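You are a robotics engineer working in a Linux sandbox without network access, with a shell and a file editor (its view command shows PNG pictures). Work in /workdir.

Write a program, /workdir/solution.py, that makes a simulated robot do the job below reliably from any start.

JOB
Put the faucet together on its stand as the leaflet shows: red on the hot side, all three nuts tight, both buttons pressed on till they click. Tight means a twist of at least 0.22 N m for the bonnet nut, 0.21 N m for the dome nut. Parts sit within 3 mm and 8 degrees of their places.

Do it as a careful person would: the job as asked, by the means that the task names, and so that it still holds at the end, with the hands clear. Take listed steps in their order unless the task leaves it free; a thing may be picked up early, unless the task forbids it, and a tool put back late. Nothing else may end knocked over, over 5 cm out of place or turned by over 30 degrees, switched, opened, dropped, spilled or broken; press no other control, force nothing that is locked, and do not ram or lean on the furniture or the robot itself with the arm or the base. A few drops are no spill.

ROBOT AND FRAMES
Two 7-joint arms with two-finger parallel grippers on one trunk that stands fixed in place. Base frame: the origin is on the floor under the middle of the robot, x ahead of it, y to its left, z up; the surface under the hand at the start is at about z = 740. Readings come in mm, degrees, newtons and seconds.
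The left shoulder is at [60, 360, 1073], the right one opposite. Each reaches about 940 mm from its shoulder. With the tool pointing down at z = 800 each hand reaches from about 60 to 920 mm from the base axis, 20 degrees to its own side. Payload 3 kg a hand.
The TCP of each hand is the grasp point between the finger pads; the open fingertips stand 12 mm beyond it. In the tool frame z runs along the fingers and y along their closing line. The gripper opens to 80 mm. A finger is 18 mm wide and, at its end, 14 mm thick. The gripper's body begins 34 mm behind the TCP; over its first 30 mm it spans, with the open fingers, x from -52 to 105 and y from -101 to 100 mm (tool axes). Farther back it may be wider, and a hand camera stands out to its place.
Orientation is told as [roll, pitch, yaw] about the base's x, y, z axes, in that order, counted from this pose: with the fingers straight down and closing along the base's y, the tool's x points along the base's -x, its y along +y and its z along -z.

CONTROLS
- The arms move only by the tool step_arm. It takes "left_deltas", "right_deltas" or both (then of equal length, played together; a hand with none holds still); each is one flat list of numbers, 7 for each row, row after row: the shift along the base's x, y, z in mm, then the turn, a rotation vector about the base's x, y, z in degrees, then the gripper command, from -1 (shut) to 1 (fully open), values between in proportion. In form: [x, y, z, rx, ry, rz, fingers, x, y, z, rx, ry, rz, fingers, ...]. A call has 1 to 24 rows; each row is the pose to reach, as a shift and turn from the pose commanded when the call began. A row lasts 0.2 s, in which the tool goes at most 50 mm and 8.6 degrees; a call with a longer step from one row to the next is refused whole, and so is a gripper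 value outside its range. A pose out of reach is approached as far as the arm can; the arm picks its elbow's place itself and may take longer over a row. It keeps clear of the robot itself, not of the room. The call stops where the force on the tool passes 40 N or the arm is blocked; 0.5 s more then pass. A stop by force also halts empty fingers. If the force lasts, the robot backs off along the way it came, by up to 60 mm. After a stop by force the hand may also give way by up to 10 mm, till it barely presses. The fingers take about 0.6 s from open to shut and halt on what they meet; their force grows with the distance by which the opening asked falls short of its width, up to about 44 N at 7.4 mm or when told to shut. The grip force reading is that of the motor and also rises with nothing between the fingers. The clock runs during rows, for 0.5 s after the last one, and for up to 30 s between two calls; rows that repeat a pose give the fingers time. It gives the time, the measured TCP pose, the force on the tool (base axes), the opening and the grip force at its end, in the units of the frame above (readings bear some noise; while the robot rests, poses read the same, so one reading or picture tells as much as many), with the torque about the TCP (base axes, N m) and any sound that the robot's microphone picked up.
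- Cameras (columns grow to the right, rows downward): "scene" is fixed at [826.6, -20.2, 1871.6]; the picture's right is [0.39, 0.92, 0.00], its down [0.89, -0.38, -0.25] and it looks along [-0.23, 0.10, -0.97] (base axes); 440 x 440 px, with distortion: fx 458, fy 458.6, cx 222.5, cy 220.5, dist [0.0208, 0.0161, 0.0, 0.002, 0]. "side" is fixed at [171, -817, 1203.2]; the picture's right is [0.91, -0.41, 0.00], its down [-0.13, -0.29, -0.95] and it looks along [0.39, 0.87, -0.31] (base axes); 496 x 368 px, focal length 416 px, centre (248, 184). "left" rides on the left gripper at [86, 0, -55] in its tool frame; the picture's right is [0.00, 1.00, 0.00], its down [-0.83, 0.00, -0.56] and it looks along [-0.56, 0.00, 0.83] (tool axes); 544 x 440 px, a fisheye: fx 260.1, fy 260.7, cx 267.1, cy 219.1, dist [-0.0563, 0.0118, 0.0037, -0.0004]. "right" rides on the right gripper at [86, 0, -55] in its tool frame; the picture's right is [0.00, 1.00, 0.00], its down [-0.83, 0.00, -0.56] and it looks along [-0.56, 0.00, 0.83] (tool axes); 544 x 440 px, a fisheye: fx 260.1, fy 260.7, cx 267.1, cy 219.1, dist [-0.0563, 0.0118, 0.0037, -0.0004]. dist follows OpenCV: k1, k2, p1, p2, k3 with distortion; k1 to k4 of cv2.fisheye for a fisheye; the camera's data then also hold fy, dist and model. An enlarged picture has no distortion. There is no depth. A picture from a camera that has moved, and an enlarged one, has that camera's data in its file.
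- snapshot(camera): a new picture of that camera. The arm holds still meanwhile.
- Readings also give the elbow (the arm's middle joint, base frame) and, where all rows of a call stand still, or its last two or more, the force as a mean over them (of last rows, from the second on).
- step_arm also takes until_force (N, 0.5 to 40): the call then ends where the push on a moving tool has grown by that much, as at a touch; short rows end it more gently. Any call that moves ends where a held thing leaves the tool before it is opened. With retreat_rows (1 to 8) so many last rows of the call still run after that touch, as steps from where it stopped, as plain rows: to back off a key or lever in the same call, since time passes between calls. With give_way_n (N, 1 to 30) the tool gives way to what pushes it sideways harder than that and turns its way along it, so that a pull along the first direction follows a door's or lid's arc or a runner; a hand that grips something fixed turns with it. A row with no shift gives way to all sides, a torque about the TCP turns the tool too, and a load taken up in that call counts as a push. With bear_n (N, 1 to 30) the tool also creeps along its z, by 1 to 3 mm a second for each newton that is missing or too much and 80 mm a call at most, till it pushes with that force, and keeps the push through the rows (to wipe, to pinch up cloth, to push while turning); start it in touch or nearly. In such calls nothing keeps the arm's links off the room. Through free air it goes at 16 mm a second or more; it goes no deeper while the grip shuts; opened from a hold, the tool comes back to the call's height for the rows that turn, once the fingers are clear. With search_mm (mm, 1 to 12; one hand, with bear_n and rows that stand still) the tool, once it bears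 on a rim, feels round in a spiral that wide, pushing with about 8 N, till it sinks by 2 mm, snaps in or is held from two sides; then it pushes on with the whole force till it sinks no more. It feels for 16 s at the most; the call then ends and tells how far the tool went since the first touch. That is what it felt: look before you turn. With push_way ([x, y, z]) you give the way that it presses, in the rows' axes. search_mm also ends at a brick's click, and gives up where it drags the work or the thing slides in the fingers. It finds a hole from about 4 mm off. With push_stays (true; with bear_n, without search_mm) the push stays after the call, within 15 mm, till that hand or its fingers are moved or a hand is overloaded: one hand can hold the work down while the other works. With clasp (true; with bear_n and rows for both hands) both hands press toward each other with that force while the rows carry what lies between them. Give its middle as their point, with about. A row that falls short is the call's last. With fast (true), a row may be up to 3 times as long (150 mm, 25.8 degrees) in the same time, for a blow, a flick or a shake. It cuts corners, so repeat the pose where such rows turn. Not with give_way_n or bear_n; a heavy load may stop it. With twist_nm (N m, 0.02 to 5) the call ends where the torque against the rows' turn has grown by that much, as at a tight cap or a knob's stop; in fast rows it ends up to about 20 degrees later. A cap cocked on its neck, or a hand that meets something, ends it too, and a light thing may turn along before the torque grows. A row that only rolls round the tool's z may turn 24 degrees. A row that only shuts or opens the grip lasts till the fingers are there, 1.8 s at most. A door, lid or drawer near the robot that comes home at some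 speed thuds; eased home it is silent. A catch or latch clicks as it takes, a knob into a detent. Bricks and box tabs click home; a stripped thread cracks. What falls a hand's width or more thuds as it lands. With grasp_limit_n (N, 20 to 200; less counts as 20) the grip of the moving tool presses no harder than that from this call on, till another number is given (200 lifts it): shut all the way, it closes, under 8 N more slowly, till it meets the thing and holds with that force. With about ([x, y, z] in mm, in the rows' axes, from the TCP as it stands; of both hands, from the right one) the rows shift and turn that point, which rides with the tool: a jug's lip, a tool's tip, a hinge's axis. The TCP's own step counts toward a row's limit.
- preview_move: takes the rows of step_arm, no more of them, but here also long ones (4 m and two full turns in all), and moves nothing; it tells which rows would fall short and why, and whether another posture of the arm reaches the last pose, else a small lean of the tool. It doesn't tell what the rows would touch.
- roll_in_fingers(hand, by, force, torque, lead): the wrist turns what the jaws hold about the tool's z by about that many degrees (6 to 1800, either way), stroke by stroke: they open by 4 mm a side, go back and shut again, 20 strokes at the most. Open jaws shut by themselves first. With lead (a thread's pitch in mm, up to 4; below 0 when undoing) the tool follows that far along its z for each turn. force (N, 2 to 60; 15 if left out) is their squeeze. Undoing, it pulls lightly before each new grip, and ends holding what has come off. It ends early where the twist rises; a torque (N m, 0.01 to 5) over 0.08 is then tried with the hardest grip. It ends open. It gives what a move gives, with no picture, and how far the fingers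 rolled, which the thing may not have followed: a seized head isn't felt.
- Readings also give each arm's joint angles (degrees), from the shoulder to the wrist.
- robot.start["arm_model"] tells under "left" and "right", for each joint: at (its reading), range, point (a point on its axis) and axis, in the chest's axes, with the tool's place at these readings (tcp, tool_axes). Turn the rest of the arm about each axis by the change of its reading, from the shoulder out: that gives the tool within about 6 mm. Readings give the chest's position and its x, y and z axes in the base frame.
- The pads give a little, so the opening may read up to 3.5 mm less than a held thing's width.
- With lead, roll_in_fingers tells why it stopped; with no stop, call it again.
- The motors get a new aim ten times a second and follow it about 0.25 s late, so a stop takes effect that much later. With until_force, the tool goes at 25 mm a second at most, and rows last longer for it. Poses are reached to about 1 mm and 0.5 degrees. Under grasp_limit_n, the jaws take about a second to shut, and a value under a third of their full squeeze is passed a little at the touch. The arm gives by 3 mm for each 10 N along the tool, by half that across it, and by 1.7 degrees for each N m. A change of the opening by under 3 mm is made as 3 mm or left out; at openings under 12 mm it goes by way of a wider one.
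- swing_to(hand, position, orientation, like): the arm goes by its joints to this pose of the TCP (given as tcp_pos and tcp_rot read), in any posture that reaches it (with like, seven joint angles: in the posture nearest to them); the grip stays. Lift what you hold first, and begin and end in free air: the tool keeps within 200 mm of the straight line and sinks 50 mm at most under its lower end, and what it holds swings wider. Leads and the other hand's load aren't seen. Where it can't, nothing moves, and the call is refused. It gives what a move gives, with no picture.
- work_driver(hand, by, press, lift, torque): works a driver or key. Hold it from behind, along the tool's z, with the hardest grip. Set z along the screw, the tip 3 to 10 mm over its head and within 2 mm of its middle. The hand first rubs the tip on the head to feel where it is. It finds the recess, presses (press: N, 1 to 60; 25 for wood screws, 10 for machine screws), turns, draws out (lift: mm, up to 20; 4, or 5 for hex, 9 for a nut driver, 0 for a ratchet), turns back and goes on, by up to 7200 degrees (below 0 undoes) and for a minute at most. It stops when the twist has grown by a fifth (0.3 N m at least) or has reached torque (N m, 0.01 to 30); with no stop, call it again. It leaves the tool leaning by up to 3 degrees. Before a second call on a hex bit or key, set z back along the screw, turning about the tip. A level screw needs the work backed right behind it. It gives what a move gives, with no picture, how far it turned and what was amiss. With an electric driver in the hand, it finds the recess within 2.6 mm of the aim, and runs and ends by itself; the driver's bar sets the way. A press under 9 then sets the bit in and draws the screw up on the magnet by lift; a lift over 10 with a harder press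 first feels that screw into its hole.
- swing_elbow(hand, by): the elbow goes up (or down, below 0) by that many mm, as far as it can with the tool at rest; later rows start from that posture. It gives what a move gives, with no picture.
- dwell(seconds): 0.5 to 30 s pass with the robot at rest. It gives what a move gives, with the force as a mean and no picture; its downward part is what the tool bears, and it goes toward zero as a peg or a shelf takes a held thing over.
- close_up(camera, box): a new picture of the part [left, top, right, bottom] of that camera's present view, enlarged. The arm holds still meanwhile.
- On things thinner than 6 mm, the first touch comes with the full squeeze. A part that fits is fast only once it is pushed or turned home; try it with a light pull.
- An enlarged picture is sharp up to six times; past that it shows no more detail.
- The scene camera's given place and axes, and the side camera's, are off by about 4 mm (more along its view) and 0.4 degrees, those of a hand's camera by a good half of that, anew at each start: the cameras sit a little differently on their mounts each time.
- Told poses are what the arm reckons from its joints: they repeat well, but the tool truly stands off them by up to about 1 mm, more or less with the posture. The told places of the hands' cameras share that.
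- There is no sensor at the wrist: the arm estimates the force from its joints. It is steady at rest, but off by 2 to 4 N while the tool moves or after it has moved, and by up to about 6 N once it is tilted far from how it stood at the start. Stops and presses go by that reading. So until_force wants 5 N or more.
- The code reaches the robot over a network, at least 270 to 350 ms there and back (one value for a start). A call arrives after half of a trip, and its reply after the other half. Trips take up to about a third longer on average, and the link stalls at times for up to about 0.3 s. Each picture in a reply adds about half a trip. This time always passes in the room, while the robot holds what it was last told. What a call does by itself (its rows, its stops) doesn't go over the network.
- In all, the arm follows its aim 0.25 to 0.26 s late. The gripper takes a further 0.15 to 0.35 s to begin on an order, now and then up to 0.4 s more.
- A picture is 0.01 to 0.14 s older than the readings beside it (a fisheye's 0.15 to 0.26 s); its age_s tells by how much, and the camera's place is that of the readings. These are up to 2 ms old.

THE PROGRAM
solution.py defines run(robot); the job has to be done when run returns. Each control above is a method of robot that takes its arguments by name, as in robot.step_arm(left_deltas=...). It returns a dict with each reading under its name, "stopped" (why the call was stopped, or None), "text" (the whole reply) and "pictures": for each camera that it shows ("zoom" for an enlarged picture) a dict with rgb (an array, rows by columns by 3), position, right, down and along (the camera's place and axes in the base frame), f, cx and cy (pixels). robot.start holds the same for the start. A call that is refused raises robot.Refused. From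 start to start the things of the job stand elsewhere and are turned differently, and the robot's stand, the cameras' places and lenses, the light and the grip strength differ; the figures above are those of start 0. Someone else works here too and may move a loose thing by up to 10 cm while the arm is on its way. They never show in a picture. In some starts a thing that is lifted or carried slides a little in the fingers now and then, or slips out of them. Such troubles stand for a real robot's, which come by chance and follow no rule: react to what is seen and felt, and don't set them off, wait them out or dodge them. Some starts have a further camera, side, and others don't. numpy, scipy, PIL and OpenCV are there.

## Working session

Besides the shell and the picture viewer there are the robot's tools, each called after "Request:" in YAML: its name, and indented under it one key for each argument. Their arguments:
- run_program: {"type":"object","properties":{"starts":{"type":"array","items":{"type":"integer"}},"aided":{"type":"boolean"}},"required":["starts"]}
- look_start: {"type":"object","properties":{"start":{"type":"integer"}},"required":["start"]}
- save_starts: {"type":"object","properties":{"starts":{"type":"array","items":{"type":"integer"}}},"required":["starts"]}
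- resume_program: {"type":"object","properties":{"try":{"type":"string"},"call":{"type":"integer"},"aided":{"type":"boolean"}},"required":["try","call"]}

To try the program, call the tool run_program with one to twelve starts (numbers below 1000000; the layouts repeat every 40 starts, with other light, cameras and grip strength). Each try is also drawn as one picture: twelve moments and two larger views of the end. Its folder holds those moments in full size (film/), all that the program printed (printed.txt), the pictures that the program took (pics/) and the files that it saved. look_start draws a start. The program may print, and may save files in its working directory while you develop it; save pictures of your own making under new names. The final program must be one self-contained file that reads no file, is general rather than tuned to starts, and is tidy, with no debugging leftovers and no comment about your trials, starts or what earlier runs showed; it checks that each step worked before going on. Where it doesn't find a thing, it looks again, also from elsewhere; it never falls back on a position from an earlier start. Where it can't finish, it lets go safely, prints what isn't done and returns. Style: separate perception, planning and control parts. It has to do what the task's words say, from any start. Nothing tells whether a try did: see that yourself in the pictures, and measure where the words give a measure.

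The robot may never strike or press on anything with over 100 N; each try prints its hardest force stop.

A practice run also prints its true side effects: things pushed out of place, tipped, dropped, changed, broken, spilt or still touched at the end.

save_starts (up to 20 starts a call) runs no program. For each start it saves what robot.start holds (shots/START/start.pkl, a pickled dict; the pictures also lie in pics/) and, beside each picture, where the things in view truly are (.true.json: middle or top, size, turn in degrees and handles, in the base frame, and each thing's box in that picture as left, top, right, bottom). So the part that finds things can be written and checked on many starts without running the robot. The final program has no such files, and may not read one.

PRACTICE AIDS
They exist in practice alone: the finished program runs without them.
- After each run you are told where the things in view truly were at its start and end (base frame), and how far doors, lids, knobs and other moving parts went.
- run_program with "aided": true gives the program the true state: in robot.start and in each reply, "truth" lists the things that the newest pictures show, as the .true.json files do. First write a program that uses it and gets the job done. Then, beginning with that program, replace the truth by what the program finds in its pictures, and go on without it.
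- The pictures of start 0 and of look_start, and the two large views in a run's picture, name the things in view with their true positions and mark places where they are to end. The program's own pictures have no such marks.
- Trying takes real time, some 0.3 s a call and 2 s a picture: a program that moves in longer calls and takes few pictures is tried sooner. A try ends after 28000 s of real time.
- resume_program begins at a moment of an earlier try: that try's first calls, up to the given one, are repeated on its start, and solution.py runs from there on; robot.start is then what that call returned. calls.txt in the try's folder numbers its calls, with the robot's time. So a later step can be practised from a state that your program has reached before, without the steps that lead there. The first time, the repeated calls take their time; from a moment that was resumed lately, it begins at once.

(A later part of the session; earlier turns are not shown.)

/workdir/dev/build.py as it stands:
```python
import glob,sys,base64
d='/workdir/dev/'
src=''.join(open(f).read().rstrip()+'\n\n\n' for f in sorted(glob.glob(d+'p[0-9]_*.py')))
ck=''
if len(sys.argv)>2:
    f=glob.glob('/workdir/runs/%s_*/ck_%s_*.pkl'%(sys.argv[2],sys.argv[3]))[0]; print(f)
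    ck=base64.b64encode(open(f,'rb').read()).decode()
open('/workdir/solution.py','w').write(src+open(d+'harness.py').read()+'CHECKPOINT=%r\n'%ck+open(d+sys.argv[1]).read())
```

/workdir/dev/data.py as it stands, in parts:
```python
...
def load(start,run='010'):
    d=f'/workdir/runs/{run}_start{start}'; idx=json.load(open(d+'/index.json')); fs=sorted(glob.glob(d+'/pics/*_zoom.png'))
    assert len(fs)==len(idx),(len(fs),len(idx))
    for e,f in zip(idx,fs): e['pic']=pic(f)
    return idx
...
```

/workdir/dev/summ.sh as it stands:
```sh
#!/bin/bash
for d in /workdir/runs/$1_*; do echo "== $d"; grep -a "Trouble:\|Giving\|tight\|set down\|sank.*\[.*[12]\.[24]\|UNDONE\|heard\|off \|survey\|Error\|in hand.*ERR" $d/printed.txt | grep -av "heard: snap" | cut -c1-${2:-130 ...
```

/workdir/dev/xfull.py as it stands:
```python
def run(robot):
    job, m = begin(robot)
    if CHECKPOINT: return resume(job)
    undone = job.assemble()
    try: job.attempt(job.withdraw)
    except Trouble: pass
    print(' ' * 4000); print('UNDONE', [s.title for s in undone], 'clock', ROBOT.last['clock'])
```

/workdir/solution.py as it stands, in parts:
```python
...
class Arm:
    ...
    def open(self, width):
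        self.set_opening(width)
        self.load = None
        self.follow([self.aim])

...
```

Request:
run_program:
  starts: [4,5,6,7,8,9]
  aided: true

```text
start 4: the program crashed; ended at 6 s after 3 calls; force stops 0; side effects: none; picture: runs/040_start4/film.png
truly, at the start (base frame, mm): deck gasket middle [705.0, 248.0, 759.0], turned -102.0 degrees; deck plate middle [818.0, 123.0, 757.0], turned 77.0 degrees; valve seat middle [591.0, 348.0, 745.0], turned -2.0 degrees; red cartridge middle [736.0, -35.0, 770.0], turned 126.0 degrees; trim sleeve middle [910.0, -434.0, 755.0], turned 113.0 degrees; faucet handle middle [679.0, -440.0, 752.0], turned -73.0 degrees; valve seat middle [715.0, 9.0, 745.0], turned -156.0 degrees; blue cartridge middle [496.0, -48.0, 770.0], turned -179.0 degrees; trim sleeve middle [832.0, -401.0, 755.0], turned 61.0 degrees; faucet handle middle [443.0, -184.0, 752.0], turned -3.0 degrees; faucet spout middle [590.0, -425.0, 753.0], turned -83.0 degrees; lift rod middle [688.0, -254.0, 810.0], turned -105.0 degrees; bonnet nut middle [737.0, 109.0, 748.0], turned 75.0 degrees; red index button middle [437.0, -332.0, 745.0], turned -100.0 degrees; bonnet nut middle [542.0, 217.0, 748.0], turned -18.0 degrees; blue index button middle [763.0, -219.0, 745.0], turned 57.0 degrees
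truly, at the end (base frame, mm): deck gasket middle [705.0, 248.0, 759.0], turned -102.0 degrees; deck plate middle [818.0, 123.0, 757.0], turned 77.0 degrees; valve seat middle [591.0, 348.0, 745.0], turned -2.0 degrees; red cartridge middle [736.0, -35.0, 770.0], turned 126.0 degrees; trim sleeve middle [910.0, -434.0, 755.0], turned 113.0 degrees; faucet handle middle [679.0, -440.0, 752.0], turned -73.0 degrees; valve seat middle [715.0, 9.0, 745.0], turned -156.0 degrees; blue cartridge middle [496.0, -48.0, 770.0], turned -179.0 degrees; trim sleeve middle [832.0, -401.0, 755.0], turned 61.0 degrees; faucet handle middle [443.0, -184.0, 752.0], turned -3.0 degrees; faucet spout middle [590.0, -425.0, 753.0], turned -83.0 degrees; lift rod middle [688.0, -254.0, 810.0], turned -105.0 degrees; bonnet nut middle [737.0, 109.0, 748.0], turned 75.0 degrees; red index button middle [437.0, -332.0, 745.0], turned -100.0 degrees; bonnet nut middle [542.0, 217.0, 748.0], turned -18.0 degrees; blue index button middle [763.0, -219.0, 745.0], turned 57.0 degrees
Traceback (most recent call last):
  File "solution.py", line 1880, in run
    undone = job.assemble()
  File "solution.py", line 1760, in assemble
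    self.attempt(self.survey)
    ~~~~~~~~~~~~^^^^^^^^^^^^^
  File "solution.py", line 1750, in attempt
    return action(*arguments)
  File "solution.py", line 1448, in survey
    views = [view for arm in self.arms for view in self.sweep(arm)]
                                                   ~~~~~~~~~~^^^^^
  File "solution.py", line 1426, in sweep
    views.append(arm.look(carry(arm.pose, (38, 0, 125)), 102))
                 ~~~~~~~~^^^^^^^^^^^^^^^^^^^^^^^^^^^^^^^^^^^^
  File "solution.py", line 1385, in look
    return self.close_up([*(centre - half), *(centre + half)])
           ~~~~~~~~~~~~~^^^^^^^^^^^^^^^^^^^^^^^^^^^^^^^^^^^^^^
  File "solution.py", line 1374, in close_up
    reply = self.link.call('close_up', camera=self.side, box=box.tolist())
  File "solution.py", line 1217, in call
    reply = getattr(self.robot, name)(**arguments)
  File "solution.py", line 1799, in f
    if k == 'close_up': fh.write('   truth %s\n' % [(t['name'], t['centre'], t['tilt']) for t in r.get('truth', []) if np.linalg.norm(np.subtract(t['centre'], r[h + '_tcp_pos'])) < 80])
                                                                                                                                                               ~^^^^^^^^^^^^^^^^
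KeyError: 'left_tcp_pos'

start 5: the program crashed; ended at 7 s after 3 calls; force stops 0; side effects: none; picture: runs/040_start5/film.png
truly, at the start (base frame, mm): deck gasket middle [672.0, 263.0, 759.0], turned -92.0 degrees; deck plate middle [763.0, 427.0, 755.0], turned -173.0 degrees; valve seat middle [442.0, 26.0, 745.0], turned -89.0 degrees; red cartridge middle [910.0, 284.0, 770.0], turned 76.0 degrees; trim sleeve middle [832.0, -321.0, 755.0], turned 104.0 degrees; faucet handle middle [751.0, -91.0, 752.0], turned -146.0 degrees; valve seat middle [493.0, -15.0, 745.0], turned -142.0 degrees; blue cartridge middle [792.0, 94.0, 770.0], turned 139.0 degrees; trim sleeve middle [535.0, -313.0, 755.0], turned -93.0 degrees; faucet handle middle [683.0, -396.0, 752.0], turned 105.0 degrees; faucet spout middle [633.0, -270.0, 753.0], turned -108.0 degrees; lift rod middle [811.0, -210.0, 810.0], turned -81.0 degrees; bonnet nut middle [674.0, 409.0, 748.0], turned -35.0 degrees; red index button middle [881.0, -392.0, 745.0], turned -28.0 degrees; bonnet nut middle [720.0, 76.0, 748.0], turned 110.0 degrees; blue index button middle [424.0, -32.0, 745.0], turned -162.0 degrees
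truly, at the end (base frame, mm): deck gasket middle [672.0, 263.0, 759.0], turned -92.0 degrees; deck plate middle [763.0, 427.0, 755.0], turned -173.0 degrees; valve seat middle [442.0, 26.0, 745.0], turned -89.0 degrees; red cartridge middle [910.0, 284.0, 770.0], turned 76.0 degrees; trim sleeve middle [832.0, -321.0, 755.0], turned 104.0 degrees; faucet handle middle [751.0, -91.0, 752.0], turned -146.0 degrees; valve seat middle [493.0, -15.0, 745.0], turned -142.0 degrees; blue cartridge middle [792.0, 94.0, 770.0], turned 139.0 degrees; trim sleeve middle [535.0, -313.0, 755.0], turned -93.0 degrees; faucet handle middle [683.0, -396.0, 752.0], turned 105.0 degrees; faucet spout middle [633.0, -270.0, 753.0], turned -108.0 degrees; lift rod middle [811.0, -210.0, 810.0], turned -81.0 degrees; bonnet nut middle [674.0, 409.0, 748.0], turned -35.0 degrees; red index button middle [881.0, -392.0, 745.0], turned -28.0 degrees; bonnet nut middle [720.0, 76.0, 748.0], turned 110.0 degrees; blue index button middle [424.0, -32.0, 745.0], turned -162.0 degrees
Traceback (most recent call last):
  File "solution.py", line 1880, in run
    undone = job.assemble()
  File "solution.py", line 1760, in assemble
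    self.attempt(self.survey)
    ~~~~~~~~~~~~^^^^^^^^^^^^^
  File "solution.py", line 1750, in attempt
    return action(*arguments)
  File "solution.py", line 1448, in survey
    views = [view for arm in self.arms for view in self.sweep(arm)]
                                                   ~~~~~~~~~~^^^^^
  File "solution.py", line 1426, in sweep
    views.append(arm.look(carry(arm.pose, (38, 0, 125)), 102))
                 ~~~~~~~~^^^^^^^^^^^^^^^^^^^^^^^^^^^^^^^^^^^^
  File "solution.py", line 1385, in look
    return self.close_up([*(centre - half), *(centre + half)])
           ~~~~~~~~~~~~~^^^^^^^^^^^^^^^^^^^^^^^^^^^^^^^^^^^^^^
  File "solution.py", line 1374, in close_up
    reply = self.link.call('close_up', camera=self.side, box=box.tolist())
  File "solution.py", line 1217, in call
    reply = getattr(self.robot, name)(**arguments)
  File "solution.py", line 1799, in f
    if k == 'close_up': fh.write('   truth %s\n' % [(t['name'], t['centre'], t['tilt']) for t in r.get('truth', []) if np.linalg.norm(np.subtract(t['centre'], r[h + '_tcp_pos'])) < 80])
                                                                                                                                                               ~^^^^^^^^^^^^^^^^
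KeyError: 'left_tcp_pos'

start 6: the program crashed; ended at 5 s after 3 calls; force stops 0; side effects: none; picture: runs/040_start6/film.png
truly, at the start (base frame, mm): deck gasket middle [761.0, 311.0, 759.0], turned -119.0 degrees; deck plate middle [407.0, 243.0, 747.0], turned -121.0 degrees; valve seat middle [502.0, 120.0, 745.0], turned 4.0 degrees; red cartridge middle [699.0, 171.0, 770.0], turned -110.0 degrees; trim sleeve middle [748.0, -464.0, 755.0], turned 145.0 degrees; faucet handle middle [509.0, -156.0, 752.0], turned 167.0 degrees; valve seat middle [520.0, -63.0, 745.0], turned 172.0 degrees; blue cartridge middle [517.0, 33.0, 770.0], turned 118.0 degrees; trim sleeve middle [728.0, -348.0, 755.0], turned -42.0 degrees; faucet handle middle [515.0, -266.0, 752.0], turned 164.0 degrees; faucet spout middle [746.0, 59.0, 753.0], turned -44.0 degrees; lift rod middle [761.0, -209.0, 810.0], turned -93.0 degrees; bonnet nut middle [635.0, 297.0, 748.0], turned 139.0 degrees; red index button middle [712.0, -107.0, 745.0], turned 143.0 degrees; bonnet nut middle [352.0, 242.0, 748.0], turned -54.0 degrees; blue index button middle [827.0, -146.0, 745.0], turned 27.0 degrees
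truly, at the end (base frame, mm): deck gasket middle [761.0, 311.0, 759.0], turned -119.0 degrees; deck plate middle [407.0, 243.0, 747.0], turned -121.0 degrees; valve seat middle [502.0, 120.0, 745.0], turned 4.0 degrees; red cartridge middle [699.0, 171.0, 770.0], turned -110.0 degrees; trim sleeve middle [748.0, -464.0, 755.0], turned 145.0 degrees; faucet handle middle [509.0, -156.0, 752.0], turned 167.0 degrees; valve seat middle [520.0, -63.0, 745.0], turned 172.0 degrees; blue cartridge middle [517.0, 33.0, 770.0], turned 118.0 degrees; trim sleeve middle [728.0, -348.0, 755.0], turned -42.0 degrees; faucet handle middle [515.0, -266.0, 752.0], turned 164.0 degrees; faucet spout middle [746.0, 59.0, 753.0], turned -44.0 degrees; lift rod middle [761.0, -209.0, 810.0], turned -93.0 degrees; bonnet nut middle [635.0, 297.0, 748.0], turned 139.0 degrees; red index button middle [712.0, -107.0, 745.0], turned 143.0 degrees; bonnet nut middle [352.0, 242.0, 748.0], turned -54.0 degrees; blue index button middle [827.0, -146.0, 745.0], turned 27.0 degrees
Traceback (most recent call last):
  File "solution.py", line 1880, in run
    undone = job.assemble()
  File "solution.py", line 1760, in assemble
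    self.attempt(self.survey)
    ~~~~~~~~~~~~^^^^^^^^^^^^^
  File "solution.py", line 1750, in attempt
    return action(*arguments)
  File "solution.py", line 1448, in survey
    views = [view for arm in self.arms for view in self.sweep(arm)]
                                                   ~~~~~~~~~~^^^^^
  File "solution.py", line 1426, in sweep
    views.append(arm.look(carry(arm.pose, (38, 0, 125)), 102))
                 ~~~~~~~~^^^^^^^^^^^^^^^^^^^^^^^^^^^^^^^^^^^^
  File "solution.py", line 1385, in look
    return self.close_up([*(centre - half), *(centre + half)])
           ~~~~~~~~~~~~~^^^^^^^^^^^^^^^^^^^^^^^^^^^^^^^^^^^^^^
  File "solution.py", line 1374, in close_up
    reply = self.link.call('close_up', camera=self.side, box=box.tolist())
  File "solution.py", line 1217, in call
    reply = getattr(self.robot, name)(**arguments)
  File "solution.py", line 1799, in f
    if k == 'close_up': fh.write('   truth %s\n' % [(t['name'], t['centre'], t['tilt']) for t in r.get('truth', []) if np.linalg.norm(np.subtract(t['centre'], r[h + '_tcp_pos'])) < 80])
                                                                                                                                                               ~^^^^^^^^^^^^^^^^
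KeyError: 'left_tcp_pos'

start 7: the program crashed; ended at 6 s after 3 calls; force stops 0; side effects: none; picture: runs/040_start7/film.png
truly, at the start (base frame, mm): deck gasket middle [574.0, 246.0, 759.0], turned -109.0 degrees; deck plate middle [474.0, 294.0, 756.0], turned 2.0 degrees; valve seat middle [369.0, -50.0, 745.0], turned -39.0 degrees; red cartridge middle [735.0, 21.0, 770.0], turned 150.0 degrees; trim sleeve middle [752.0, -298.0, 755.0], turned -70.0 degrees; faucet handle middle [831.0, -482.0, 752.0], turned -21.0 degrees; valve seat middle [424.0, -94.0, 745.0], turned 157.0 degrees; blue cartridge middle [803.0, 69.0, 770.0], turned 7.0 degrees; trim sleeve middle [816.0, -385.0, 755.0], turned -48.0 degrees; faucet handle middle [783.0, -65.0, 752.0], turned -71.0 degrees; faucet spout middle [559.0, -365.0, 753.0], turned -112.0 degrees; lift rod middle [782.0, -181.0, 810.0], turned -86.0 degrees; bonnet nut middle [827.0, 214.0, 748.0], turned 96.0 degrees; red index button middle [460.0, -262.0, 745.0], turned -19.0 degrees; bonnet nut middle [749.0, 296.0, 748.0], turned 26.0 degrees; blue index button middle [531.0, -232.0, 745.0], turned -55.0 degrees
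truly, at the end (base frame, mm): deck gasket middle [574.0, 246.0, 759.0], turned -109.0 degrees; deck plate middle [474.0, 294.0, 756.0], turned 2.0 degrees; valve seat middle [369.0, -50.0, 745.0], turned -39.0 degrees; red cartridge middle [735.0, 21.0, 770.0], turned 150.0 degrees; trim sleeve middle [752.0, -298.0, 755.0], turned -70.0 degrees; faucet handle middle [831.0, -482.0, 752.0], turned -21.0 degrees; valve seat middle [424.0, -94.0, 745.0], turned 157.0 degrees; blue cartridge middle [803.0, 69.0, 770.0], turned 7.0 degrees; trim sleeve middle [816.0, -385.0, 755.0], turned -48.0 degrees; faucet handle middle [783.0, -65.0, 752.0], turned -71.0 degrees; faucet spout middle [559.0, -365.0, 753.0], turned -112.0 degrees; lift rod middle [782.0, -181.0, 810.0], turned -86.0 degrees; bonnet nut middle [827.0, 214.0, 748.0], turned 96.0 degrees; red index button middle [460.0, -262.0, 745.0], turned -19.0 degrees; bonnet nut middle [749.0, 296.0, 748.0], turned 26.0 degrees; blue index button middle [531.0, -232.0, 745.0], turned -55.0 degrees
Traceback (most recent call last):
  File "solution.py", line 1880, in run
    undone = job.assemble()
  File "solution.py", line 1760, in assemble
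    self.attempt(self.survey)
    ~~~~~~~~~~~~^^^^^^^^^^^^^
  File "solution.py", line 1750, in attempt
    return action(*arguments)
  File "solution.py", line 1448, in survey
    views = [view for arm in self.arms for view in self.sweep(arm)]
                                                   ~~~~~~~~~~^^^^^
  File "solution.py", line 1426, in sweep
    views.append(arm.look(carry(arm.pose, (38, 0, 125)), 102))
                 ~~~~~~~~^^^^^^^^^^^^^^^^^^^^^^^^^^^^^^^^^^^^
  File "solution.py", line 1385, in look
    return self.close_up([*(centre - half), *(centre + half)])
           ~~~~~~~~~~~~~^^^^^^^^^^^^^^^^^^^^^^^^^^^^^^^^^^^^^^
  File "solution.py", line 1374, in close_up
    reply = self.link.call('close_up', camera=self.side, box=box.tolist())
  File "solution.py", line 1217, in call
    reply = getattr(self.robot, name)(**arguments)
  File "solution.py", line 1799, in f
    if k == 'close_up': fh.write('   truth %s\n' % [(t['name'], t['centre'], t['tilt']) for t in r.get('truth', []) if np.linalg.norm(np.subtract(t['centre'], r[h + '_tcp_pos'])) < 80])
                                                                                                                                                               ~^^^^^^^^^^^^^^^^
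KeyError: 'left_tcp_pos'

start 8: the program crashed; ended at 6 s after 3 calls; force stops 0; side effects: none; picture: runs/040_start8/film.png
truly, at the start (base frame, mm): deck gasket middle [697.0, 218.0, 759.0], turned -81.0 degrees; deck plate middle [565.0, 312.0, 747.0], turned 98.0 degrees; valve seat middle [721.0, 40.0, 745.0], turned 101.0 degrees; red cartridge middle [674.0, 343.0, 770.0], turned 42.0 degrees; trim sleeve middle [421.0, -27.0, 755.0], turned 50.0 degrees; faucet handle middle [546.0, -95.0, 752.0], turned -60.0 degrees; valve seat middle [769.0, 338.0, 745.0], turned 26.0 degrees; blue cartridge middle [736.0, -36.0, 770.0], turned -79.0 degrees; trim sleeve middle [640.0, -443.0, 755.0], turned 34.0 degrees; faucet handle middle [650.0, -342.0, 752.0], turned 26.0 degrees; faucet spout middle [400.0, -231.0, 753.0], turned -168.0 degrees; lift rod middle [810.0, -220.0, 810.0], turned -93.0 degrees; bonnet nut middle [485.0, 107.0, 748.0], turned -116.0 degrees; red index button middle [810.0, -357.0, 745.0], turned -149.0 degrees; bonnet nut middle [439.0, 397.0, 748.0], turned 118.0 degrees; blue index button middle [692.0, -26.0, 745.0], turned -103.0 degrees
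truly, at the end (base frame, mm): deck gasket middle [697.0, 218.0, 759.0], turned -81.0 degrees; deck plate middle [565.0, 312.0, 747.0], turned 98.0 degrees; valve seat middle [721.0, 40.0, 745.0], turned 101.0 degrees; red cartridge middle [674.0, 343.0, 770.0], turned 42.0 degrees; trim sleeve middle [421.0, -27.0, 755.0], turned 50.0 degrees; faucet handle middle [546.0, -95.0, 752.0], turned -60.0 degrees; valve seat middle [769.0, 338.0, 745.0], turned 26.0 degrees; blue cartridge middle [736.0, -36.0, 770.0], turned -79.0 degrees; trim sleeve middle [640.0, -443.0, 755.0], turned 34.0 degrees; faucet handle middle [650.0, -342.0, 752.0], turned 26.0 degrees; faucet spout middle [400.0, -231.0, 753.0], turned -168.0 degrees; lift rod middle [810.0, -220.0, 810.0], turned -93.0 degrees; bonnet nut middle [485.0, 107.0, 748.0], turned -116.0 degrees; red index button middle [810.0, -357.0, 745.0], turned -149.0 degrees; bonnet nut middle [439.0, 397.0, 748.0], turned 118.0 degrees; blue index button middle [692.0, -26.0, 745.0], turned -103.0 degrees
Traceback (most recent call last):
  File "solution.py", line 1880, in run
    undone = job.assemble()
  File "solution.py", line 1760, in assemble
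    self.attempt(self.survey)
    ~~~~~~~~~~~~^^^^^^^^^^^^^
  File "solution.py", line 1750, in attempt
    return action(*arguments)
  File "solution.py", line 1448, in survey
    views = [view for arm in self.arms for view in self.sweep(arm)]
                                                   ~~~~~~~~~~^^^^^
  File "solution.py", line 1426, in sweep
    views.append(arm.look(carry(arm.pose, (38, 0, 125)), 102))
                 ~~~~~~~~^^^^^^^^^^^^^^^^^^^^^^^^^^^^^^^^^^^^
  File "solution.py", line 1385, in look
    return self.close_up([*(centre - half), *(centre + half)])
           ~~~~~~~~~~~~~^^^^^^^^^^^^^^^^^^^^^^^^^^^^^^^^^^^^^^
  File "solution.py", line 1374, in close_up
    reply = self.link.call('close_up', camera=self.side, box=box.tolist())
  File "solution.py", line 1217, in call
    reply = getattr(self.robot, name)(**arguments)
  File "solution.py", line 1799, in f
    if k == 'close_up': fh.write('   truth %s\n' % [(t['name'], t['centre'], t['tilt']) for t in r.get('truth', []) if np.linalg.norm(np.subtract(t['centre'], r[h + '_tcp_pos'])) < 80])
                                                                                                                                                               ~^^^^^^^^^^^^^^^^
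KeyError: 'left_tcp_pos'

start 9: the program crashed; ended at 7 s after 3 calls; force stops 0; side effects: none; picture: runs/040_start9/film.png
truly, at the start (base frame, mm): deck gasket middle [612.0, 186.0, 759.0], turned -88.0 degrees; deck plate middle [679.0, 36.0, 750.0], turned 4.0 degrees; valve seat middle [845.0, -43.0, 745.0], turned 88.0 degrees; red cartridge middle [798.0, -8.0, 770.0], turned 85.0 degrees; trim sleeve middle [448.0, -417.0, 755.0], turned -1.0 degrees; faucet handle middle [809.0, -104.0, 752.0], turned 70.0 degrees; valve seat middle [721.0, -21.0, 745.0], turned -151.0 degrees; blue cartridge middle [551.0, 196.0, 770.0], turned 125.0 degrees; trim sleeve middle [824.0, -522.0, 755.0], turned 123.0 degrees; faucet handle middle [462.0, -201.0, 752.0], turned 97.0 degrees; faucet spout middle [443.0, -31.0, 753.0], turned 6.0 degrees; lift rod middle [702.0, -322.0, 810.0], turned -71.0 degrees; bonnet nut middle [436.0, 135.0, 748.0], turned 130.0 degrees; red index button middle [685.0, -560.0, 745.0], turned 175.0 degrees; bonnet nut middle [717.0, -172.0, 748.0], turned -17.0 degrees; blue index button middle [849.0, -356.0, 745.0], turned -50.0 degrees
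truly, at the end (base frame, mm): deck gasket middle [612.0, 186.0, 759.0], turned -88.0 degrees; deck plate middle [679.0, 36.0, 750.0], turned 4.0 degrees; valve seat middle [845.0, -43.0, 745.0], turned 88.0 degrees; red cartridge middle [798.0, -8.0, 770.0], turned 85.0 degrees; trim sleeve middle [448.0, -417.0, 755.0], turned -1.0 degrees; faucet handle middle [809.0, -104.0, 752.0], turned 70.0 degrees; valve seat middle [721.0, -21.0, 745.0], turned -151.0 degrees; blue cartridge middle [551.0, 196.0, 770.0], turned 125.0 degrees; trim sleeve middle [824.0, -522.0, 755.0], turned 123.0 degrees; faucet handle middle [462.0, -201.0, 752.0], turned 97.0 degrees; faucet spout middle [443.0, -31.0, 753.0], turned 6.0 degrees; lift rod middle [702.0, -322.0, 810.0], turned -71.0 degrees; bonnet nut middle [436.0, 135.0, 748.0], turned 130.0 degrees; red index button middle [685.0, -560.0, 745.0], turned 175.0 degrees; bonnet nut middle [717.0, -172.0, 748.0], turned -17.0 degrees; blue index button middle [849.0, -356.0, 745.0], turned -50.0 degrees
Traceback (most recent call last):
  File "solution.py", line 1880, in run
    undone = job.assemble()
  File "solution.py", line 1760, in assemble
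    self.attempt(self.survey)
    ~~~~~~~~~~~~^^^^^^^^^^^^^
  File "solution.py", line 1750, in attempt
    return action(*arguments)
  File "solution.py", line 1448, in survey
    views = [view for arm in self.arms for view in self.sweep(arm)]
                                                   ~~~~~~~~~~^^^^^
  File "solution.py", line 1426, in sweep
    views.append(arm.look(carry(arm.pose, (38, 0, 125)), 102))
                 ~~~~~~~~^^^^^^^^^^^^^^^^^^^^^^^^^^^^^^^^^^^^
  File "solution.py", line 1385, in look
    return self.close_up([*(centre - half), *(centre + half)])
           ~~~~~~~~~~~~~^^^^^^^^^^^^^^^^^^^^^^^^^^^^^^^^^^^^^^
  File "solution.py", line 1374, in close_up
    reply = self.link.call('close_up', camera=self.side, box=box.tolist())
  File "solution.py", line 1217, in call
    reply = getattr(self.robot, name)(**arguments)
  File "solution.py", line 1799, in f
    if k == 'close_up': fh.write('   truth %s\n' % [(t['name'], t['centre'], t['tilt']) for t in r.get('truth', []) if np.linalg.norm(np.subtract(t['centre'], r[h + '_tcp_pos'])) < 80])
                                                                                                                                                               ~^^^^^^^^^^^^^^^^
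KeyError: 'left_tcp_pos'
```

```bash
cd /workdir/runs; for d in 040*; do ls -l --time-style=full-iso $d/ck_* | sort -k7 | sed -n '1p;$p' | cut -c42-50,66-; done; ../dev/summ.sh 040
```

```text
== /workdir/runs/040_start4
    self.attempt(self.survey)
  File "solution.py", line 1448, in survey
KeyError: 'left_tcp_pos'
== /workdir/runs/040_start5
    self.attempt(self.survey)
  File "solution.py", line 1448, in survey
KeyError: 'left_tcp_pos'
== /workdir/runs/040_start6
    self.attempt(self.survey)
  File "solution.py", line 1448, in survey
KeyError: 'left_tcp_pos'
== /workdir/runs/040_start7
    self.attempt(self.survey)
  File "solution.py", line 1448, in survey
KeyError: 'left_tcp_pos'
== /workdir/runs/040_start8
    self.attempt(self.survey)
  File "solution.py", line 1448, in survey
KeyError: 'left_tcp_pos'
== /workdir/runs/040_start9
    self.attempt(self.survey)
  File "solution.py", line 1448, in survey
KeyError: 'left_tcp_pos'ls: cannot access '040_start4/ck_*': No such file or directory
ls: cannot access '040_start5/ck_*': No such file or directory
ls: cannot access '040_start6/ck_*': No such file or directory
ls: cannot access '040_start7/ck_*': No such file or directory
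ls: cannot access '040_start8/ck_*': No such file or directory
ls: cannot access '040_start9/ck_*': No such file or directory
```

```bash
cd /workdir/dev; python - <<'E'
s=open('harness.py').read()
s=s.replace("np.subtract(t['centre'], r[h + '_tcp_pos'])) < 80])","np.subtract(t['centre'], r['pictures']['zoom']['position'])) < 200])")
open('harness.py','w').write(s)
E
python build.py xfull.py; python -m pyflakes ../solution.py 2>&1 | head -5
cat > smoke.py <<'E'
import runpy,pickle,glob,os,numpy as np
os.chdir('/tmp'); g=runpy.run_path('/workdir/solution.py')
st=pickle.load(open(glob.glob('/workdir/shots/*/start.pkl')[0],'rb'))
class R:
    start=st; Refused=KeyError
    def close_up(s,**a): return dict(text='x',pictures={'zoom':st['pictures']['left']},truth=[dict(name='a',centre=[1,2,3],tilt=0)])
    def step_arm(s,**a): return dict(st,text='x',stopped=None)
c=g['Counted'](R()); c.close_up(camera='left',box=[1,2,3,4]); c.step_arm(left_deltas=[0.]*7,until_force=5.); print(open('replies.txt').read())
E
python smoke.py
```

```text
python3.13: No module named pyflakes
1 close_up l rows0 [] {'box': [1, 2, 3, 4]} -> None None FNone oNone 
   truth []
2 step_arm l rows1 [0.0, 0.0, 0.0, 0.0, 0.0, 0.0, 0.0] {'until_force': 5.0} -> [498.3, 264.7, 1145.9] [0.0, 0.0, 0.0] F[0.0, 0.0, 0.0] o80.0 x
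```

Request:
run_program:
  starts: [4,5,6,7,8,9]
  aided: true

```text
start 4: the program ran to its end; ended at 2693 s after 1693 calls; force stops 0; side effects: none; picture: runs/041_start4/film.png
truly, at the start (base frame, mm): deck gasket middle [705.0, 248.0, 759.0], turned -102.0 degrees; deck plate middle [818.0, 123.0, 757.0], turned 77.0 degrees; valve seat middle [591.0, 348.0, 745.0], turned -2.0 degrees; red cartridge middle [736.0, -35.0, 770.0], turned 126.0 degrees; trim sleeve middle [910.0, -434.0, 755.0], turned 113.0 degrees; faucet handle middle [679.0, -440.0, 752.0], turned -73.0 degrees; valve seat middle [715.0, 9.0, 745.0], turned -156.0 degrees; blue cartridge middle [496.0, -48.0, 770.0], turned -179.0 degrees; trim sleeve middle [832.0, -401.0, 755.0], turned 61.0 degrees; faucet handle middle [443.0, -184.0, 752.0], turned -3.0 degrees; faucet spout middle [590.0, -425.0, 753.0], turned -83.0 degrees; lift rod middle [688.0, -254.0, 810.0], turned -105.0 degrees; bonnet nut middle [737.0, 109.0, 748.0], turned 75.0 degrees; red index button middle [437.0, -332.0, 745.0], turned -100.0 degrees; bonnet nut middle [542.0, 217.0, 748.0], turned -18.0 degrees; blue index button middle [763.0, -219.0, 745.0], turned 57.0 degrees
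truly, at the end (base frame, mm): deck gasket middle [629.0, -50.0, 791.0], turned -90.0 degrees; deck plate middle [628.0, -51.0, 800.0], turned -90.0 degrees; valve seat middle [624.0, 1.0, 799.0], turned -44.0 degrees; red cartridge middle [625.0, 1.0, 833.0], turned 168.0 degrees; trim sleeve middle [626.0, -100.0, 818.0], turned 173.0 degrees; faucet handle middle [625.0, -101.0, 845.0], turned -45.0 degrees; valve seat middle [624.0, -101.0, 799.0], turned 112.0 degrees; blue cartridge middle [626.0, -101.0, 833.0], turned 162.0 degrees; trim sleeve middle [626.0, 2.0, 818.0], turned 77.0 degrees; faucet handle middle [625.0, 1.0, 845.0], turned 17.0 degrees; faucet spout middle [582.0, -46.0, 839.0], turned -95.0 degrees; lift rod middle [646.0, -53.0, 836.0], turned -107.0 degrees; bonnet nut middle [625.0, -101.0, 820.0], turned 59.0 degrees; red index button middle [625.0, 1.0, 864.0], turned -55.0 degrees; bonnet nut middle [625.0, 1.0, 820.0], turned -61.0 degrees; blue index button middle [626.0, -101.0, 864.0], turned 55.0 degrees
                                                                                                                                                                                                                                                                                                                                                                                                                                                                                                                                                                                                                                                                                                                                                                                                                                                                                                                                                                                                                                                                                                                                                                                                                                                                                                                                                                                         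                                                                                                                                                                                                                                                                                                                                                                                                                                                                                                                                                                                                                                                                                                                                                                                                                                                                                                                                                                                                                                                                                                                                                                     
UNDONE ['the lift rod'] clock 2692.7

start 5: the program ran to its end; ended at 3696 s after 2417 calls; force stops 0; side effects: none; picture: runs/041_start5/film.png
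truly, at the start (base frame, mm): deck gasket middle [672.0, 263.0, 759.0], turned -92.0 degrees; deck plate middle [763.0, 427.0, 755.0], turned -173.0 degrees; valve seat middle [442.0, 26.0, 745.0], turned -89.0 degrees; red cartridge middle [910.0, 284.0, 770.0], turned 76.0 degrees; trim sleeve middle [832.0, -321.0, 755.0], turned 104.0 degrees; faucet handle middle [751.0, -91.0, 752.0], turned -146.0 degrees; valve seat middle [493.0, -15.0, 745.0], turned -142.0 degrees; blue cartridge middle [792.0, 94.0, 770.0], turned 139.0 degrees; trim sleeve middle [535.0, -313.0, 755.0], turned -93.0 degrees; faucet handle middle [683.0, -396.0, 752.0], turned 105.0 degrees; faucet spout middle [633.0, -270.0, 753.0], turned -108.0 degrees; lift rod middle [811.0, -210.0, 810.0], turned -81.0 degrees; bonnet nut middle [674.0, 409.0, 748.0], turned -35.0 degrees; red index button middle [881.0, -392.0, 745.0], turned -28.0 degrees; bonnet nut middle [720.0, 76.0, 748.0], turned 110.0 degrees; blue index button middle [424.0, -32.0, 745.0], turned -162.0 degrees
truly, at the end (base frame, mm): deck gasket middle [629.0, 0.0, 791.0], turned -90.0 degrees; deck plate middle [628.0, -1.0, 800.0], turned -91.0 degrees; valve seat middle [625.0, 50.0, 799.0], turned -67.0 degrees; red cartridge middle [625.0, 51.0, 833.0], turned 50.0 degrees; trim sleeve middle [832.0, -321.0, 755.0], turned 104.0 degrees; faucet handle middle [751.0, -91.0, 752.0], turned -146.0 degrees; valve seat middle [625.0, -51.0, 799.0], turned -52.0 degrees; blue cartridge middle [626.0, -51.0, 833.0], turned 107.0 degrees; trim sleeve middle [535.0, -313.0, 755.0], turned -93.0 degrees; faucet handle middle [683.0, -396.0, 752.0], turned 105.0 degrees; faucet spout middle [582.0, 5.0, 839.0],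 turned -97.0 degrees; lift rod middle [811.0, -210.0, 810.0], turned -81.0 degrees; bonnet nut middle [625.0, 51.0, 820.0], turned -107.0 degrees; red index button middle [881.0, -392.0, 745.0], turned -28.0 degrees; bonnet nut middle [625.0, -51.0, 820.0], turned -174.0 degrees; blue index button middle [424.0, -32.0, 745.0], turned -162.0 degrees
                                                                                                                                                                                                                                                                                                                                                                                                                                                                                                                                                                                                                                                                                                                                                                                                                                                                                                                                                                                                                                                                                                                                                                                                                                                                                                                                                                                                                                                                                                                                                                                                                                                                                                                                                                                                                                                                                                                                                                                                                                                                                                                                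                                                                                                                                                                                                             
UNDONE ['the dome nut', 'the trim sleeve on the hot side', 'the trim sleeve on the cold side', 'the handle on the hot side', 'the handle on the cold side', 'the button on the hot side', 'the button on the cold side', 'the lift rod'] clock 3695.5

start 6: the program ran to its end; ended at 2689 s after 1841 calls; force stops 0; side effects: none; picture: runs/041_start6/film.png
truly, at the start (base frame, mm): deck gasket middle [761.0, 311.0, 759.0], turned -119.0 degrees; deck plate middle [407.0, 243.0, 747.0], turned -121.0 degrees; valve seat middle [502.0, 120.0, 745.0], turned 4.0 degrees; red cartridge middle [699.0, 171.0, 770.0], turned -110.0 degrees; trim sleeve middle [748.0, -464.0, 755.0], turned 145.0 degrees; faucet handle middle [509.0, -156.0, 752.0], turned 167.0 degrees; valve seat middle [520.0, -63.0, 745.0], turned 172.0 degrees; blue cartridge middle [517.0, 33.0, 770.0], turned 118.0 degrees; trim sleeve middle [728.0, -348.0, 755.0], turned -42.0 degrees; faucet handle middle [515.0, -266.0, 752.0], turned 164.0 degrees; faucet spout middle [746.0, 59.0, 753.0], turned -44.0 degrees; lift rod middle [761.0, -209.0, 810.0], turned -93.0 degrees; bonnet nut middle [635.0, 297.0, 748.0], turned 139.0 degrees; red index button middle [712.0, -107.0, 745.0], turned 143.0 degrees; bonnet nut middle [352.0, 242.0, 748.0], turned -54.0 degrees; blue index button middle [827.0, -146.0, 745.0], turned 27.0 degrees
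truly, at the end (base frame, mm): deck gasket middle [628.0, 0.0, 791.0], turned -90.0 degrees; deck plate middle [629.0, 0.0, 800.0], turned -90.0 degrees; valve seat middle [624.0, 51.0, 799.0], turned 16.0 degrees; red cartridge middle [626.0, 51.0, 833.0], turned -118.0 degrees; trim sleeve middle [748.0, -464.0, 755.0], turned 145.0 degrees; faucet handle middle [509.0, -156.0, 752.0], turned 167.0 degrees; valve seat middle [625.0, -52.0, 799.0], turned -155.0 degrees; blue cartridge middle [625.0, -50.0, 833.0], turned 74.0 degrees; trim sleeve middle [728.0, -348.0, 755.0], turned -42.0 degrees; faucet handle middle [515.0, -266.0, 752.0], turned 164.0 degrees; faucet spout middle [746.0, 59.0, 753.0], turned -44.0 degrees; lift rod middle [761.0, -209.0, 810.0], turned -93.0 degrees; bonnet nut middle [635.0, 297.0, 748.0], turned 139.0 degrees; red index button middle [712.0, -107.0, 745.0], turned 143.0 degrees; bonnet nut middle [625.0, 51.0, 820.0], turned -94.0 degrees; blue index button middle [827.0, -146.0, 745.0], turned 27.0 degrees
                                                                                                                                                                                                                                                                                                                                                                                                                                                                                                                                                                                                                                                                                                                                                                                                                                                                                                                                                                                                                                                                                                                                                                                                                                                                                                                                                                                  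                                                                                                                                                                                                                                                                                                                                                                                                                                                                                                                                                                                                                                                                                                                                                                                                                                                                         
UNDONE ['the bonnet nut on the hot side', 'the bonnet nut on the cold side', 'the spout', 'the dome nut', 'the trim sleeve on the hot side', 'the trim sleeve on the cold side', 'the handle on the hot side', 'the handle on the cold side', 'the button on the hot side', 'the button on the cold side', 'the lift rod'] clock 2688.8

start 7: the program ran to its end; ended at 3017 s after 2056 calls; force stops 0; side effects: none; picture: runs/041_start7/film.png
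truly, at the start (base frame, mm): deck gasket middle [574.0, 246.0, 759.0], turned -109.0 degrees; deck plate middle [474.0, 294.0, 756.0], turned 2.0 degrees; valve seat middle [369.0, -50.0, 745.0], turned -39.0 degrees; red cartridge middle [735.0, 21.0, 770.0], turned 150.0 degrees; trim sleeve middle [752.0, -298.0, 755.0], turned -70.0 degrees; faucet handle middle [831.0, -482.0, 752.0], turned -21.0 degrees; valve seat middle [424.0, -94.0, 745.0], turned 157.0 degrees; blue cartridge middle [803.0, 69.0, 770.0], turned 7.0 degrees; trim sleeve middle [816.0, -385.0, 755.0], turned -48.0 degrees; faucet handle middle [783.0, -65.0, 752.0], turned -71.0 degrees; faucet spout middle [559.0, -365.0, 753.0], turned -112.0 degrees; lift rod middle [782.0, -181.0, 810.0], turned -86.0 degrees; bonnet nut middle [827.0, 214.0, 748.0], turned 96.0 degrees; red index button middle [460.0, -262.0, 745.0], turned -19.0 degrees; bonnet nut middle [749.0, 296.0, 748.0], turned 26.0 degrees; blue index button middle [531.0, -232.0, 745.0], turned -55.0 degrees
truly, at the end (base frame, mm): deck gasket middle [629.0, -1.0, 791.0], turned -90.0 degrees; deck plate middle [628.0, 0.0, 800.0], turned -91.0 degrees; valve seat middle [624.0, 51.0, 799.0], turned -67.0 degrees; red cartridge middle [625.0, 50.0, 833.0], turned 130.0 degrees; trim sleeve middle [752.0, -298.0, 755.0], turned -70.0 degrees; faucet handle middle [831.0, -482.0, 752.0], turned -21.0 degrees; valve seat middle [626.0, -52.0, 799.0], turned 132.0 degrees; blue cartridge middle [625.0, -50.0, 833.0], turned -93.0 degrees; trim sleeve middle [816.0, -385.0, 755.0], turned -48.0 degrees; faucet handle middle [783.0, -65.0, 752.0], turned -71.0 degrees; faucet spout middle [559.0, -365.0, 753.0], turned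 -112.0 degrees; lift rod middle [782.0, -181.0, 810.0], turned -86.0 degrees; bonnet nut middle [625.0, -51.0, 820.0], turned 31.0 degrees; red index button middle [460.0, -262.0, 745.0], turned -19.0 degrees; bonnet nut middle [625.0, 51.0, 820.0], turned -17.0 degrees; blue index button middle [531.0, -232.0, 745.0], turned -55.0 degrees
                                                                                                                                                                                                                                                                                                                                                                                                                                                                                                                                                                                                                                                                                                                                                                                                                                                                                                                                                                                                                                                                                                                                                                                                                                                                                                                                                                                                                                                                                                                                                                                                                                                                                                                                                                                                                                                                                                                                                                                                                                                                                                                                         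                                                                                                                                                    
UNDONE ['the bonnet nut on the cold side', 'the spout', 'the dome nut', 'the trim sleeve on the hot side', 'the trim sleeve on the cold side', 'the handle on the hot side', 'the handle on the cold side', 'the button on the hot side', 'the button on the cold side', 'the lift rod'] clock 3016.4

start 8: the program ran to its end; ended at 2704 s after 1811 calls; force stops 0; side effects: none; picture: runs/041_start8/film.png
truly, at the start (base frame, mm): deck gasket middle [697.0, 218.0, 759.0], turned -81.0 degrees; deck plate middle [565.0, 312.0, 747.0], turned 98.0 degrees; valve seat middle [721.0, 40.0, 745.0], turned 101.0 degrees; red cartridge middle [674.0, 343.0, 770.0], turned 42.0 degrees; trim sleeve middle [421.0, -27.0, 755.0], turned 50.0 degrees; faucet handle middle [546.0, -95.0, 752.0], turned -60.0 degrees; valve seat middle [769.0, 338.0, 745.0], turned 26.0 degrees; blue cartridge middle [736.0, -36.0, 770.0], turned -79.0 degrees; trim sleeve middle [640.0, -443.0, 755.0], turned 34.0 degrees; faucet handle middle [650.0, -342.0, 752.0], turned 26.0 degrees; faucet spout middle [400.0, -231.0, 753.0], turned -168.0 degrees; lift rod middle [810.0, -220.0, 810.0], turned -93.0 degrees; bonnet nut middle [485.0, 107.0, 748.0], turned -116.0 degrees; red index button middle [810.0, -357.0, 745.0], turned -149.0 degrees; bonnet nut middle [439.0, 397.0, 748.0], turned 118.0 degrees; blue index button middle [692.0, -26.0, 745.0], turned -103.0 degrees
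truly, at the end (base frame, mm): deck gasket middle [629.0, 0.0, 791.0], turned -90.0 degrees; deck plate middle [629.0, 0.0, 800.0], turned -90.0 degrees; valve seat middle [624.0, -51.0, 799.0], turned -132.0 degrees; red cartridge middle [626.0, 51.0, 833.0], turned 14.0 degrees; trim sleeve middle [421.0, -27.0, 755.0], turned 50.0 degrees; faucet handle middle [546.0, -95.0, 752.0], turned -60.0 degrees; valve seat middle [624.0, 51.0, 799.0], turned 21.0 degrees; blue cartridge middle [626.0, -51.0, 833.0], turned -65.0 degrees; trim sleeve middle [640.0, -443.0, 755.0], turned 34.0 degrees; faucet handle middle [650.0, -342.0, 752.0], turned 26.0 degrees; faucet spout middle [400.0, -231.0, 753.0], turned -168.0 degrees; lift rod middle [810.0, -220.0, 810.0], turned -93.0 degrees; bonnet nut middle [485.0, 107.0, 748.0], turned -116.0 degrees; red index button middle [810.0, -357.0, 745.0], turned -149.0 degrees; bonnet nut middle [625.0, 51.0, 820.0], turned 57.0 degrees; blue index button middle [692.0, -26.0, 745.0], turned -103.0 degrees
                                                                                                                                                                                                                                                                                                                                                                                                                                                                                                                                                                                                                                                                                                                                                                                                                                                                                                                                                                                                                                                                                                                                                                                                                                                                                                                                                                                   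                                                                                                                                                                                                                                                                                                                                                                                                                                                                                                                                                                                                                                                                                                                                                                                                                                                                        
UNDONE ['the bonnet nut on the hot side', 'the bonnet nut on the cold side', 'the spout', 'the dome nut', 'the trim sleeve on the hot side', 'the trim sleeve on the cold side', 'the handle on the hot side', 'the handle on the cold side', 'the button on the hot side', 'the button on the cold side', 'the lift rod'] clock 2703.9

start 9: the program ran to its end; ended at 3193 s after 2141 calls; force stops 0; side effects: none; picture: runs/041_start9/film.png
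truly, at the start (base frame, mm): deck gasket middle [612.0, 186.0, 759.0], turned -88.0 degrees; deck plate middle [679.0, 36.0, 750.0], turned 4.0 degrees; valve seat middle [845.0, -43.0, 745.0], turned 88.0 degrees; red cartridge middle [798.0, -8.0, 770.0], turned 85.0 degrees; trim sleeve middle [448.0, -417.0, 755.0], turned -1.0 degrees; faucet handle middle [809.0, -104.0, 752.0], turned 70.0 degrees; valve seat middle [721.0, -21.0, 745.0], turned -151.0 degrees; blue cartridge middle [551.0, 196.0, 770.0], turned 125.0 degrees; trim sleeve middle [824.0, -522.0, 755.0], turned 123.0 degrees; faucet handle middle [462.0, -201.0, 752.0], turned 97.0 degrees; faucet spout middle [443.0, -31.0, 753.0], turned 6.0 degrees; lift rod middle [702.0, -322.0, 810.0], turned -71.0 degrees; bonnet nut middle [436.0, 135.0, 748.0], turned 130.0 degrees; red index button middle [685.0, -560.0, 745.0], turned 175.0 degrees; bonnet nut middle [717.0, -172.0, 748.0], turned -17.0 degrees; blue index button middle [849.0, -356.0, 745.0], turned -50.0 degrees
truly, at the end (base frame, mm): deck gasket middle [629.0, -101.0, 791.0], turned -90.0 degrees; deck plate middle [629.0, -100.0, 800.0], turned -90.0 degrees; valve seat middle [624.0, -151.0, 799.0], turned 131.0 degrees; red cartridge middle [626.0, -49.0, 833.0], turned 112.0 degrees; trim sleeve middle [448.0, -417.0, 755.0], turned -1.0 degrees; faucet handle middle [809.0, -104.0, 752.0], turned 70.0 degrees; valve seat middle [624.0, -49.0, 799.0], turned 91.0 degrees; blue cartridge middle [626.0, -151.0, 833.0], turned 87.0 degrees; trim sleeve middle [824.0, -522.0, 755.0], turned 123.0 degrees; faucet handle middle [462.0, -201.0, 752.0], turned 97.0 degrees; faucet spout middle [443.0, -31.0, 753.0], turned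 6.0 degrees; lift rod middle [702.0, -322.0, 810.0], turned -71.0 degrees; bonnet nut middle [625.0, -49.0, 820.0], turned 116.0 degrees; red index button middle [685.0, -560.0, 745.0], turned 175.0 degrees; bonnet nut middle [625.0, -151.0, 820.0], turned -124.0 degrees; blue index button middle [849.0, -356.0, 745.0], turned -50.0 degrees
                                                                                                                                                                                                                                                                                                                                                                                                                                                                                                                                                                                                                                                                                                                                                                                                                                                                                                                                                                                                                                                                                                                                                                                                                                                                                                                                                                                                                                                                                                                                                                                                                                                                                                                                                                                                                                                                                                                                                                                                                                                                                                                                        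                                                                                                                                                     
UNDONE ['the bonnet nut on the cold side', 'the spout', 'the dome nut', 'the trim sleeve on the hot side', 'the trim sleeve on the cold side', 'the handle on the hot side', 'the handle on the cold side', 'the button on the hot side', 'the button on the cold side', 'the lift rod'] clock 3192.8
```

```bash
cd /workdir/runs; for d in 041*; do ls -l --time-style=full-iso $d/ck_* | sort -k7 | sed -n '1p;$p' | cut -c42-50,66-; done; ../dev/summ.sh 041
```

```text
03:44:51. 041_start4/ck_step1_88.pkl
04:54:32. 041_start4/ck_step16_1592.pkl
03:44:45. 041_start5/ck_step1_88.pkl
04:11:42. 041_start5/ck_step9_777.pkl
03:44:20. 041_start6/ck_step1_95.pkl
03:49:52. 041_start6/ck_step6_277.pkl
03:45:08. 041_start7/ck_step1_103.pkl
03:56:52. 041_start7/ck_step7_424.pkl
03:44:40. 041_start8/ck_step1_87.pkl
03:51:54. 041_start8/ck_step6_315.pkl
03:45:01. 041_start9/ck_step1_97.pkl
03:58:49. 041_start9/ck_step7_479.pkl
== /workdir/runs/041_start4
[44] survey; missing [] 3
[101] set down at [391.07  77.15 740.  ]
Trouble: the valve seat is held so that it can not be put on.
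[186] set down at [390.  -0. 740.]
[421]   tight 1110.00 of 1152.00 [0.11 0.07 0.11 0.17 0.26 0.19 0.32 0.45] 0.00 0.07
[553]   tight 1080.00 of 1152.00 [ 0.02  0.05  0.08 -0.08  0.01  0.13  0.36  0.56] -0.01 0.08
[572] set down at [438.68  -0.31 755.  ]
Trouble: the spout has moved.
Trouble: the dome nut does not get tight.
[1371]   tight 37.50 of 48.00 [0.38 0.2  0.24 0.5  0.48] 0.38 0.00
[1421] set down at [390.   0. 740.]
Trouble: the lift rod has moved.
Trouble: the lift rod is not home.
[1663] survey; missing [] 3
Trouble: the lift rod is not where it was.
Giving up: 8 tries were not enough.
UNDONE ['the lift rod'] clock 2692.7
== /workdir/runs/041_start5
[44] survey; missing [] 3
Trouble: the valve seat is held so that it can not be put on.
[173] set down at [390.  60. 740.]
[218]   in hand red cartridge@[909.1 285.4 771.6] y0.0 t0.1 s0.09 shift [-0.01 -0.22 -1.83] free 0.11 ERR [ 0.1  0.4 30.1] tilt 4
[218] set down at [390.03  59.98 740.  ]
Trouble: the left arm was stopped: stopped in row 1 (left hand): the held thing left the tool; the commanded pose is now the measu
[239] survey; missing [] 3
[252] set down at [390.02  59.97 740.  ]
[537]   tight 1567.50 of 1176.00 [0.41 0.25 0.12 0.49 0.44 0.19 0.56 0.43] 0.11 0.16
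[671]   tight 1087.50 of 1152.00 [0.02 0.14 0.11 0.05 0.16 0.23 0.46 0.45] 0.02 0.07
[692] set down at [ 438.68 -200.31  755.  ]
   [693] heard: heard: thud, thud | stopped in row 5 (right hand): the held thing left the tool; the commanded pose is now the mea
Trouble: the right arm was stopped: stopped in row 5 (right hand): the held thing left the tool; the commanded pose is now the mea
[693] TROUBLE heard: thud, thud | stopped in row 5 (right hand): the held thing left the tool; the commanded pose is now the measu
[713] survey; missing [] 3
[776]   off [ 3.   0.2 -0.9] [-0.   -0.6   0.08]
Trouble: the dome nut does not get tight.
Giving up: 8 tries were not enough.
UNDONE ['the dome nut', 'the trim sleeve on the hot side', 'the trim sleeve on the cold side', 'the handle on the hot side', 'the 
== /workdir/runs/041_start6
[44] survey; missing [] 3
Trouble: the valve seat is held so that it can not be put on.
[172] set down at [390.  20. 740.]
Trouble: the bonnet nut on the hot side does not get tight.
Giving up: 8 tries were not enough.
UNDONE ['the bonnet nut on the hot side', 'the bonnet nut on the cold side', 'the spout', 'the dome nut', 'the trim sleeve on the 
== /workdir/runs/041_start7
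[44] survey; missing [] 3
[55] set down at [387.  100.5 740. ]
[216]   off [ 2.8   0.4  -0.84] [-0.32 -0.65  0.05]
[236] set down at [390.02  -0.03 740.  ]
[413]   tight 1185.00 of 1176.00 [ 0.4   0.1  -0.07  0.33  0.14 -0.01  0.46  0.19] -0.05 0.13
Trouble: the bonnet nut on the cold side does not get tight.
Giving up: 8 tries were not enough.
UNDONE ['the bonnet nut on the cold side', 'the spout', 'the dome nut', 'the trim sleeve on the hot side', 'the trim sleeve on the
== /workdir/runs/041_start8
[11]   off [-1.9 -1.7 -0.6] [-0.  -0.2 -0.3]
[45] survey; missing [] 3
Trouble: the valve seat is held so that it can not be put on.
[136] set down at [390.  80. 740.]
Trouble: the left arm was stopped: stopped in row 2 (left hand): the held thing left the tool; the commanded pose is now the measu
[234] survey; missing [] 3
Trouble: the bonnet nut on the hot side does not get tight.
Giving up: 8 tries were not enough.
UNDONE ['the bonnet nut on the hot side', 'the bonnet nut on the cold side', 'the spout', 'the dome nut', 'the trim sleeve on the 
== /workdir/runs/041_start9
[44] survey; missing [] 3
[55] set down at [388.07 317.65 740.  ]
[111] set down at [387.15 318.93 740.  ]
[190] set down at [390.03  40.02 740.  ]
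[208] set down at [ 390. -140.  740.]
Trouble: the bonnet nut is not where it was.
[470]   tight 1162.50 of 1224.00 [ 0.35  0.13 -0.02  0.28  0.2  -0.04  0.39  0.23] -0.07 0.12
Trouble: the bonnet nut on the cold side does not get tight.
Giving up: 8 tries were not enough.
UNDONE ['the bonnet nut on the cold side', 'the spout', 'the dome nut', 'the trim sleeve on the hot side', 'the trim sleeve on the
```

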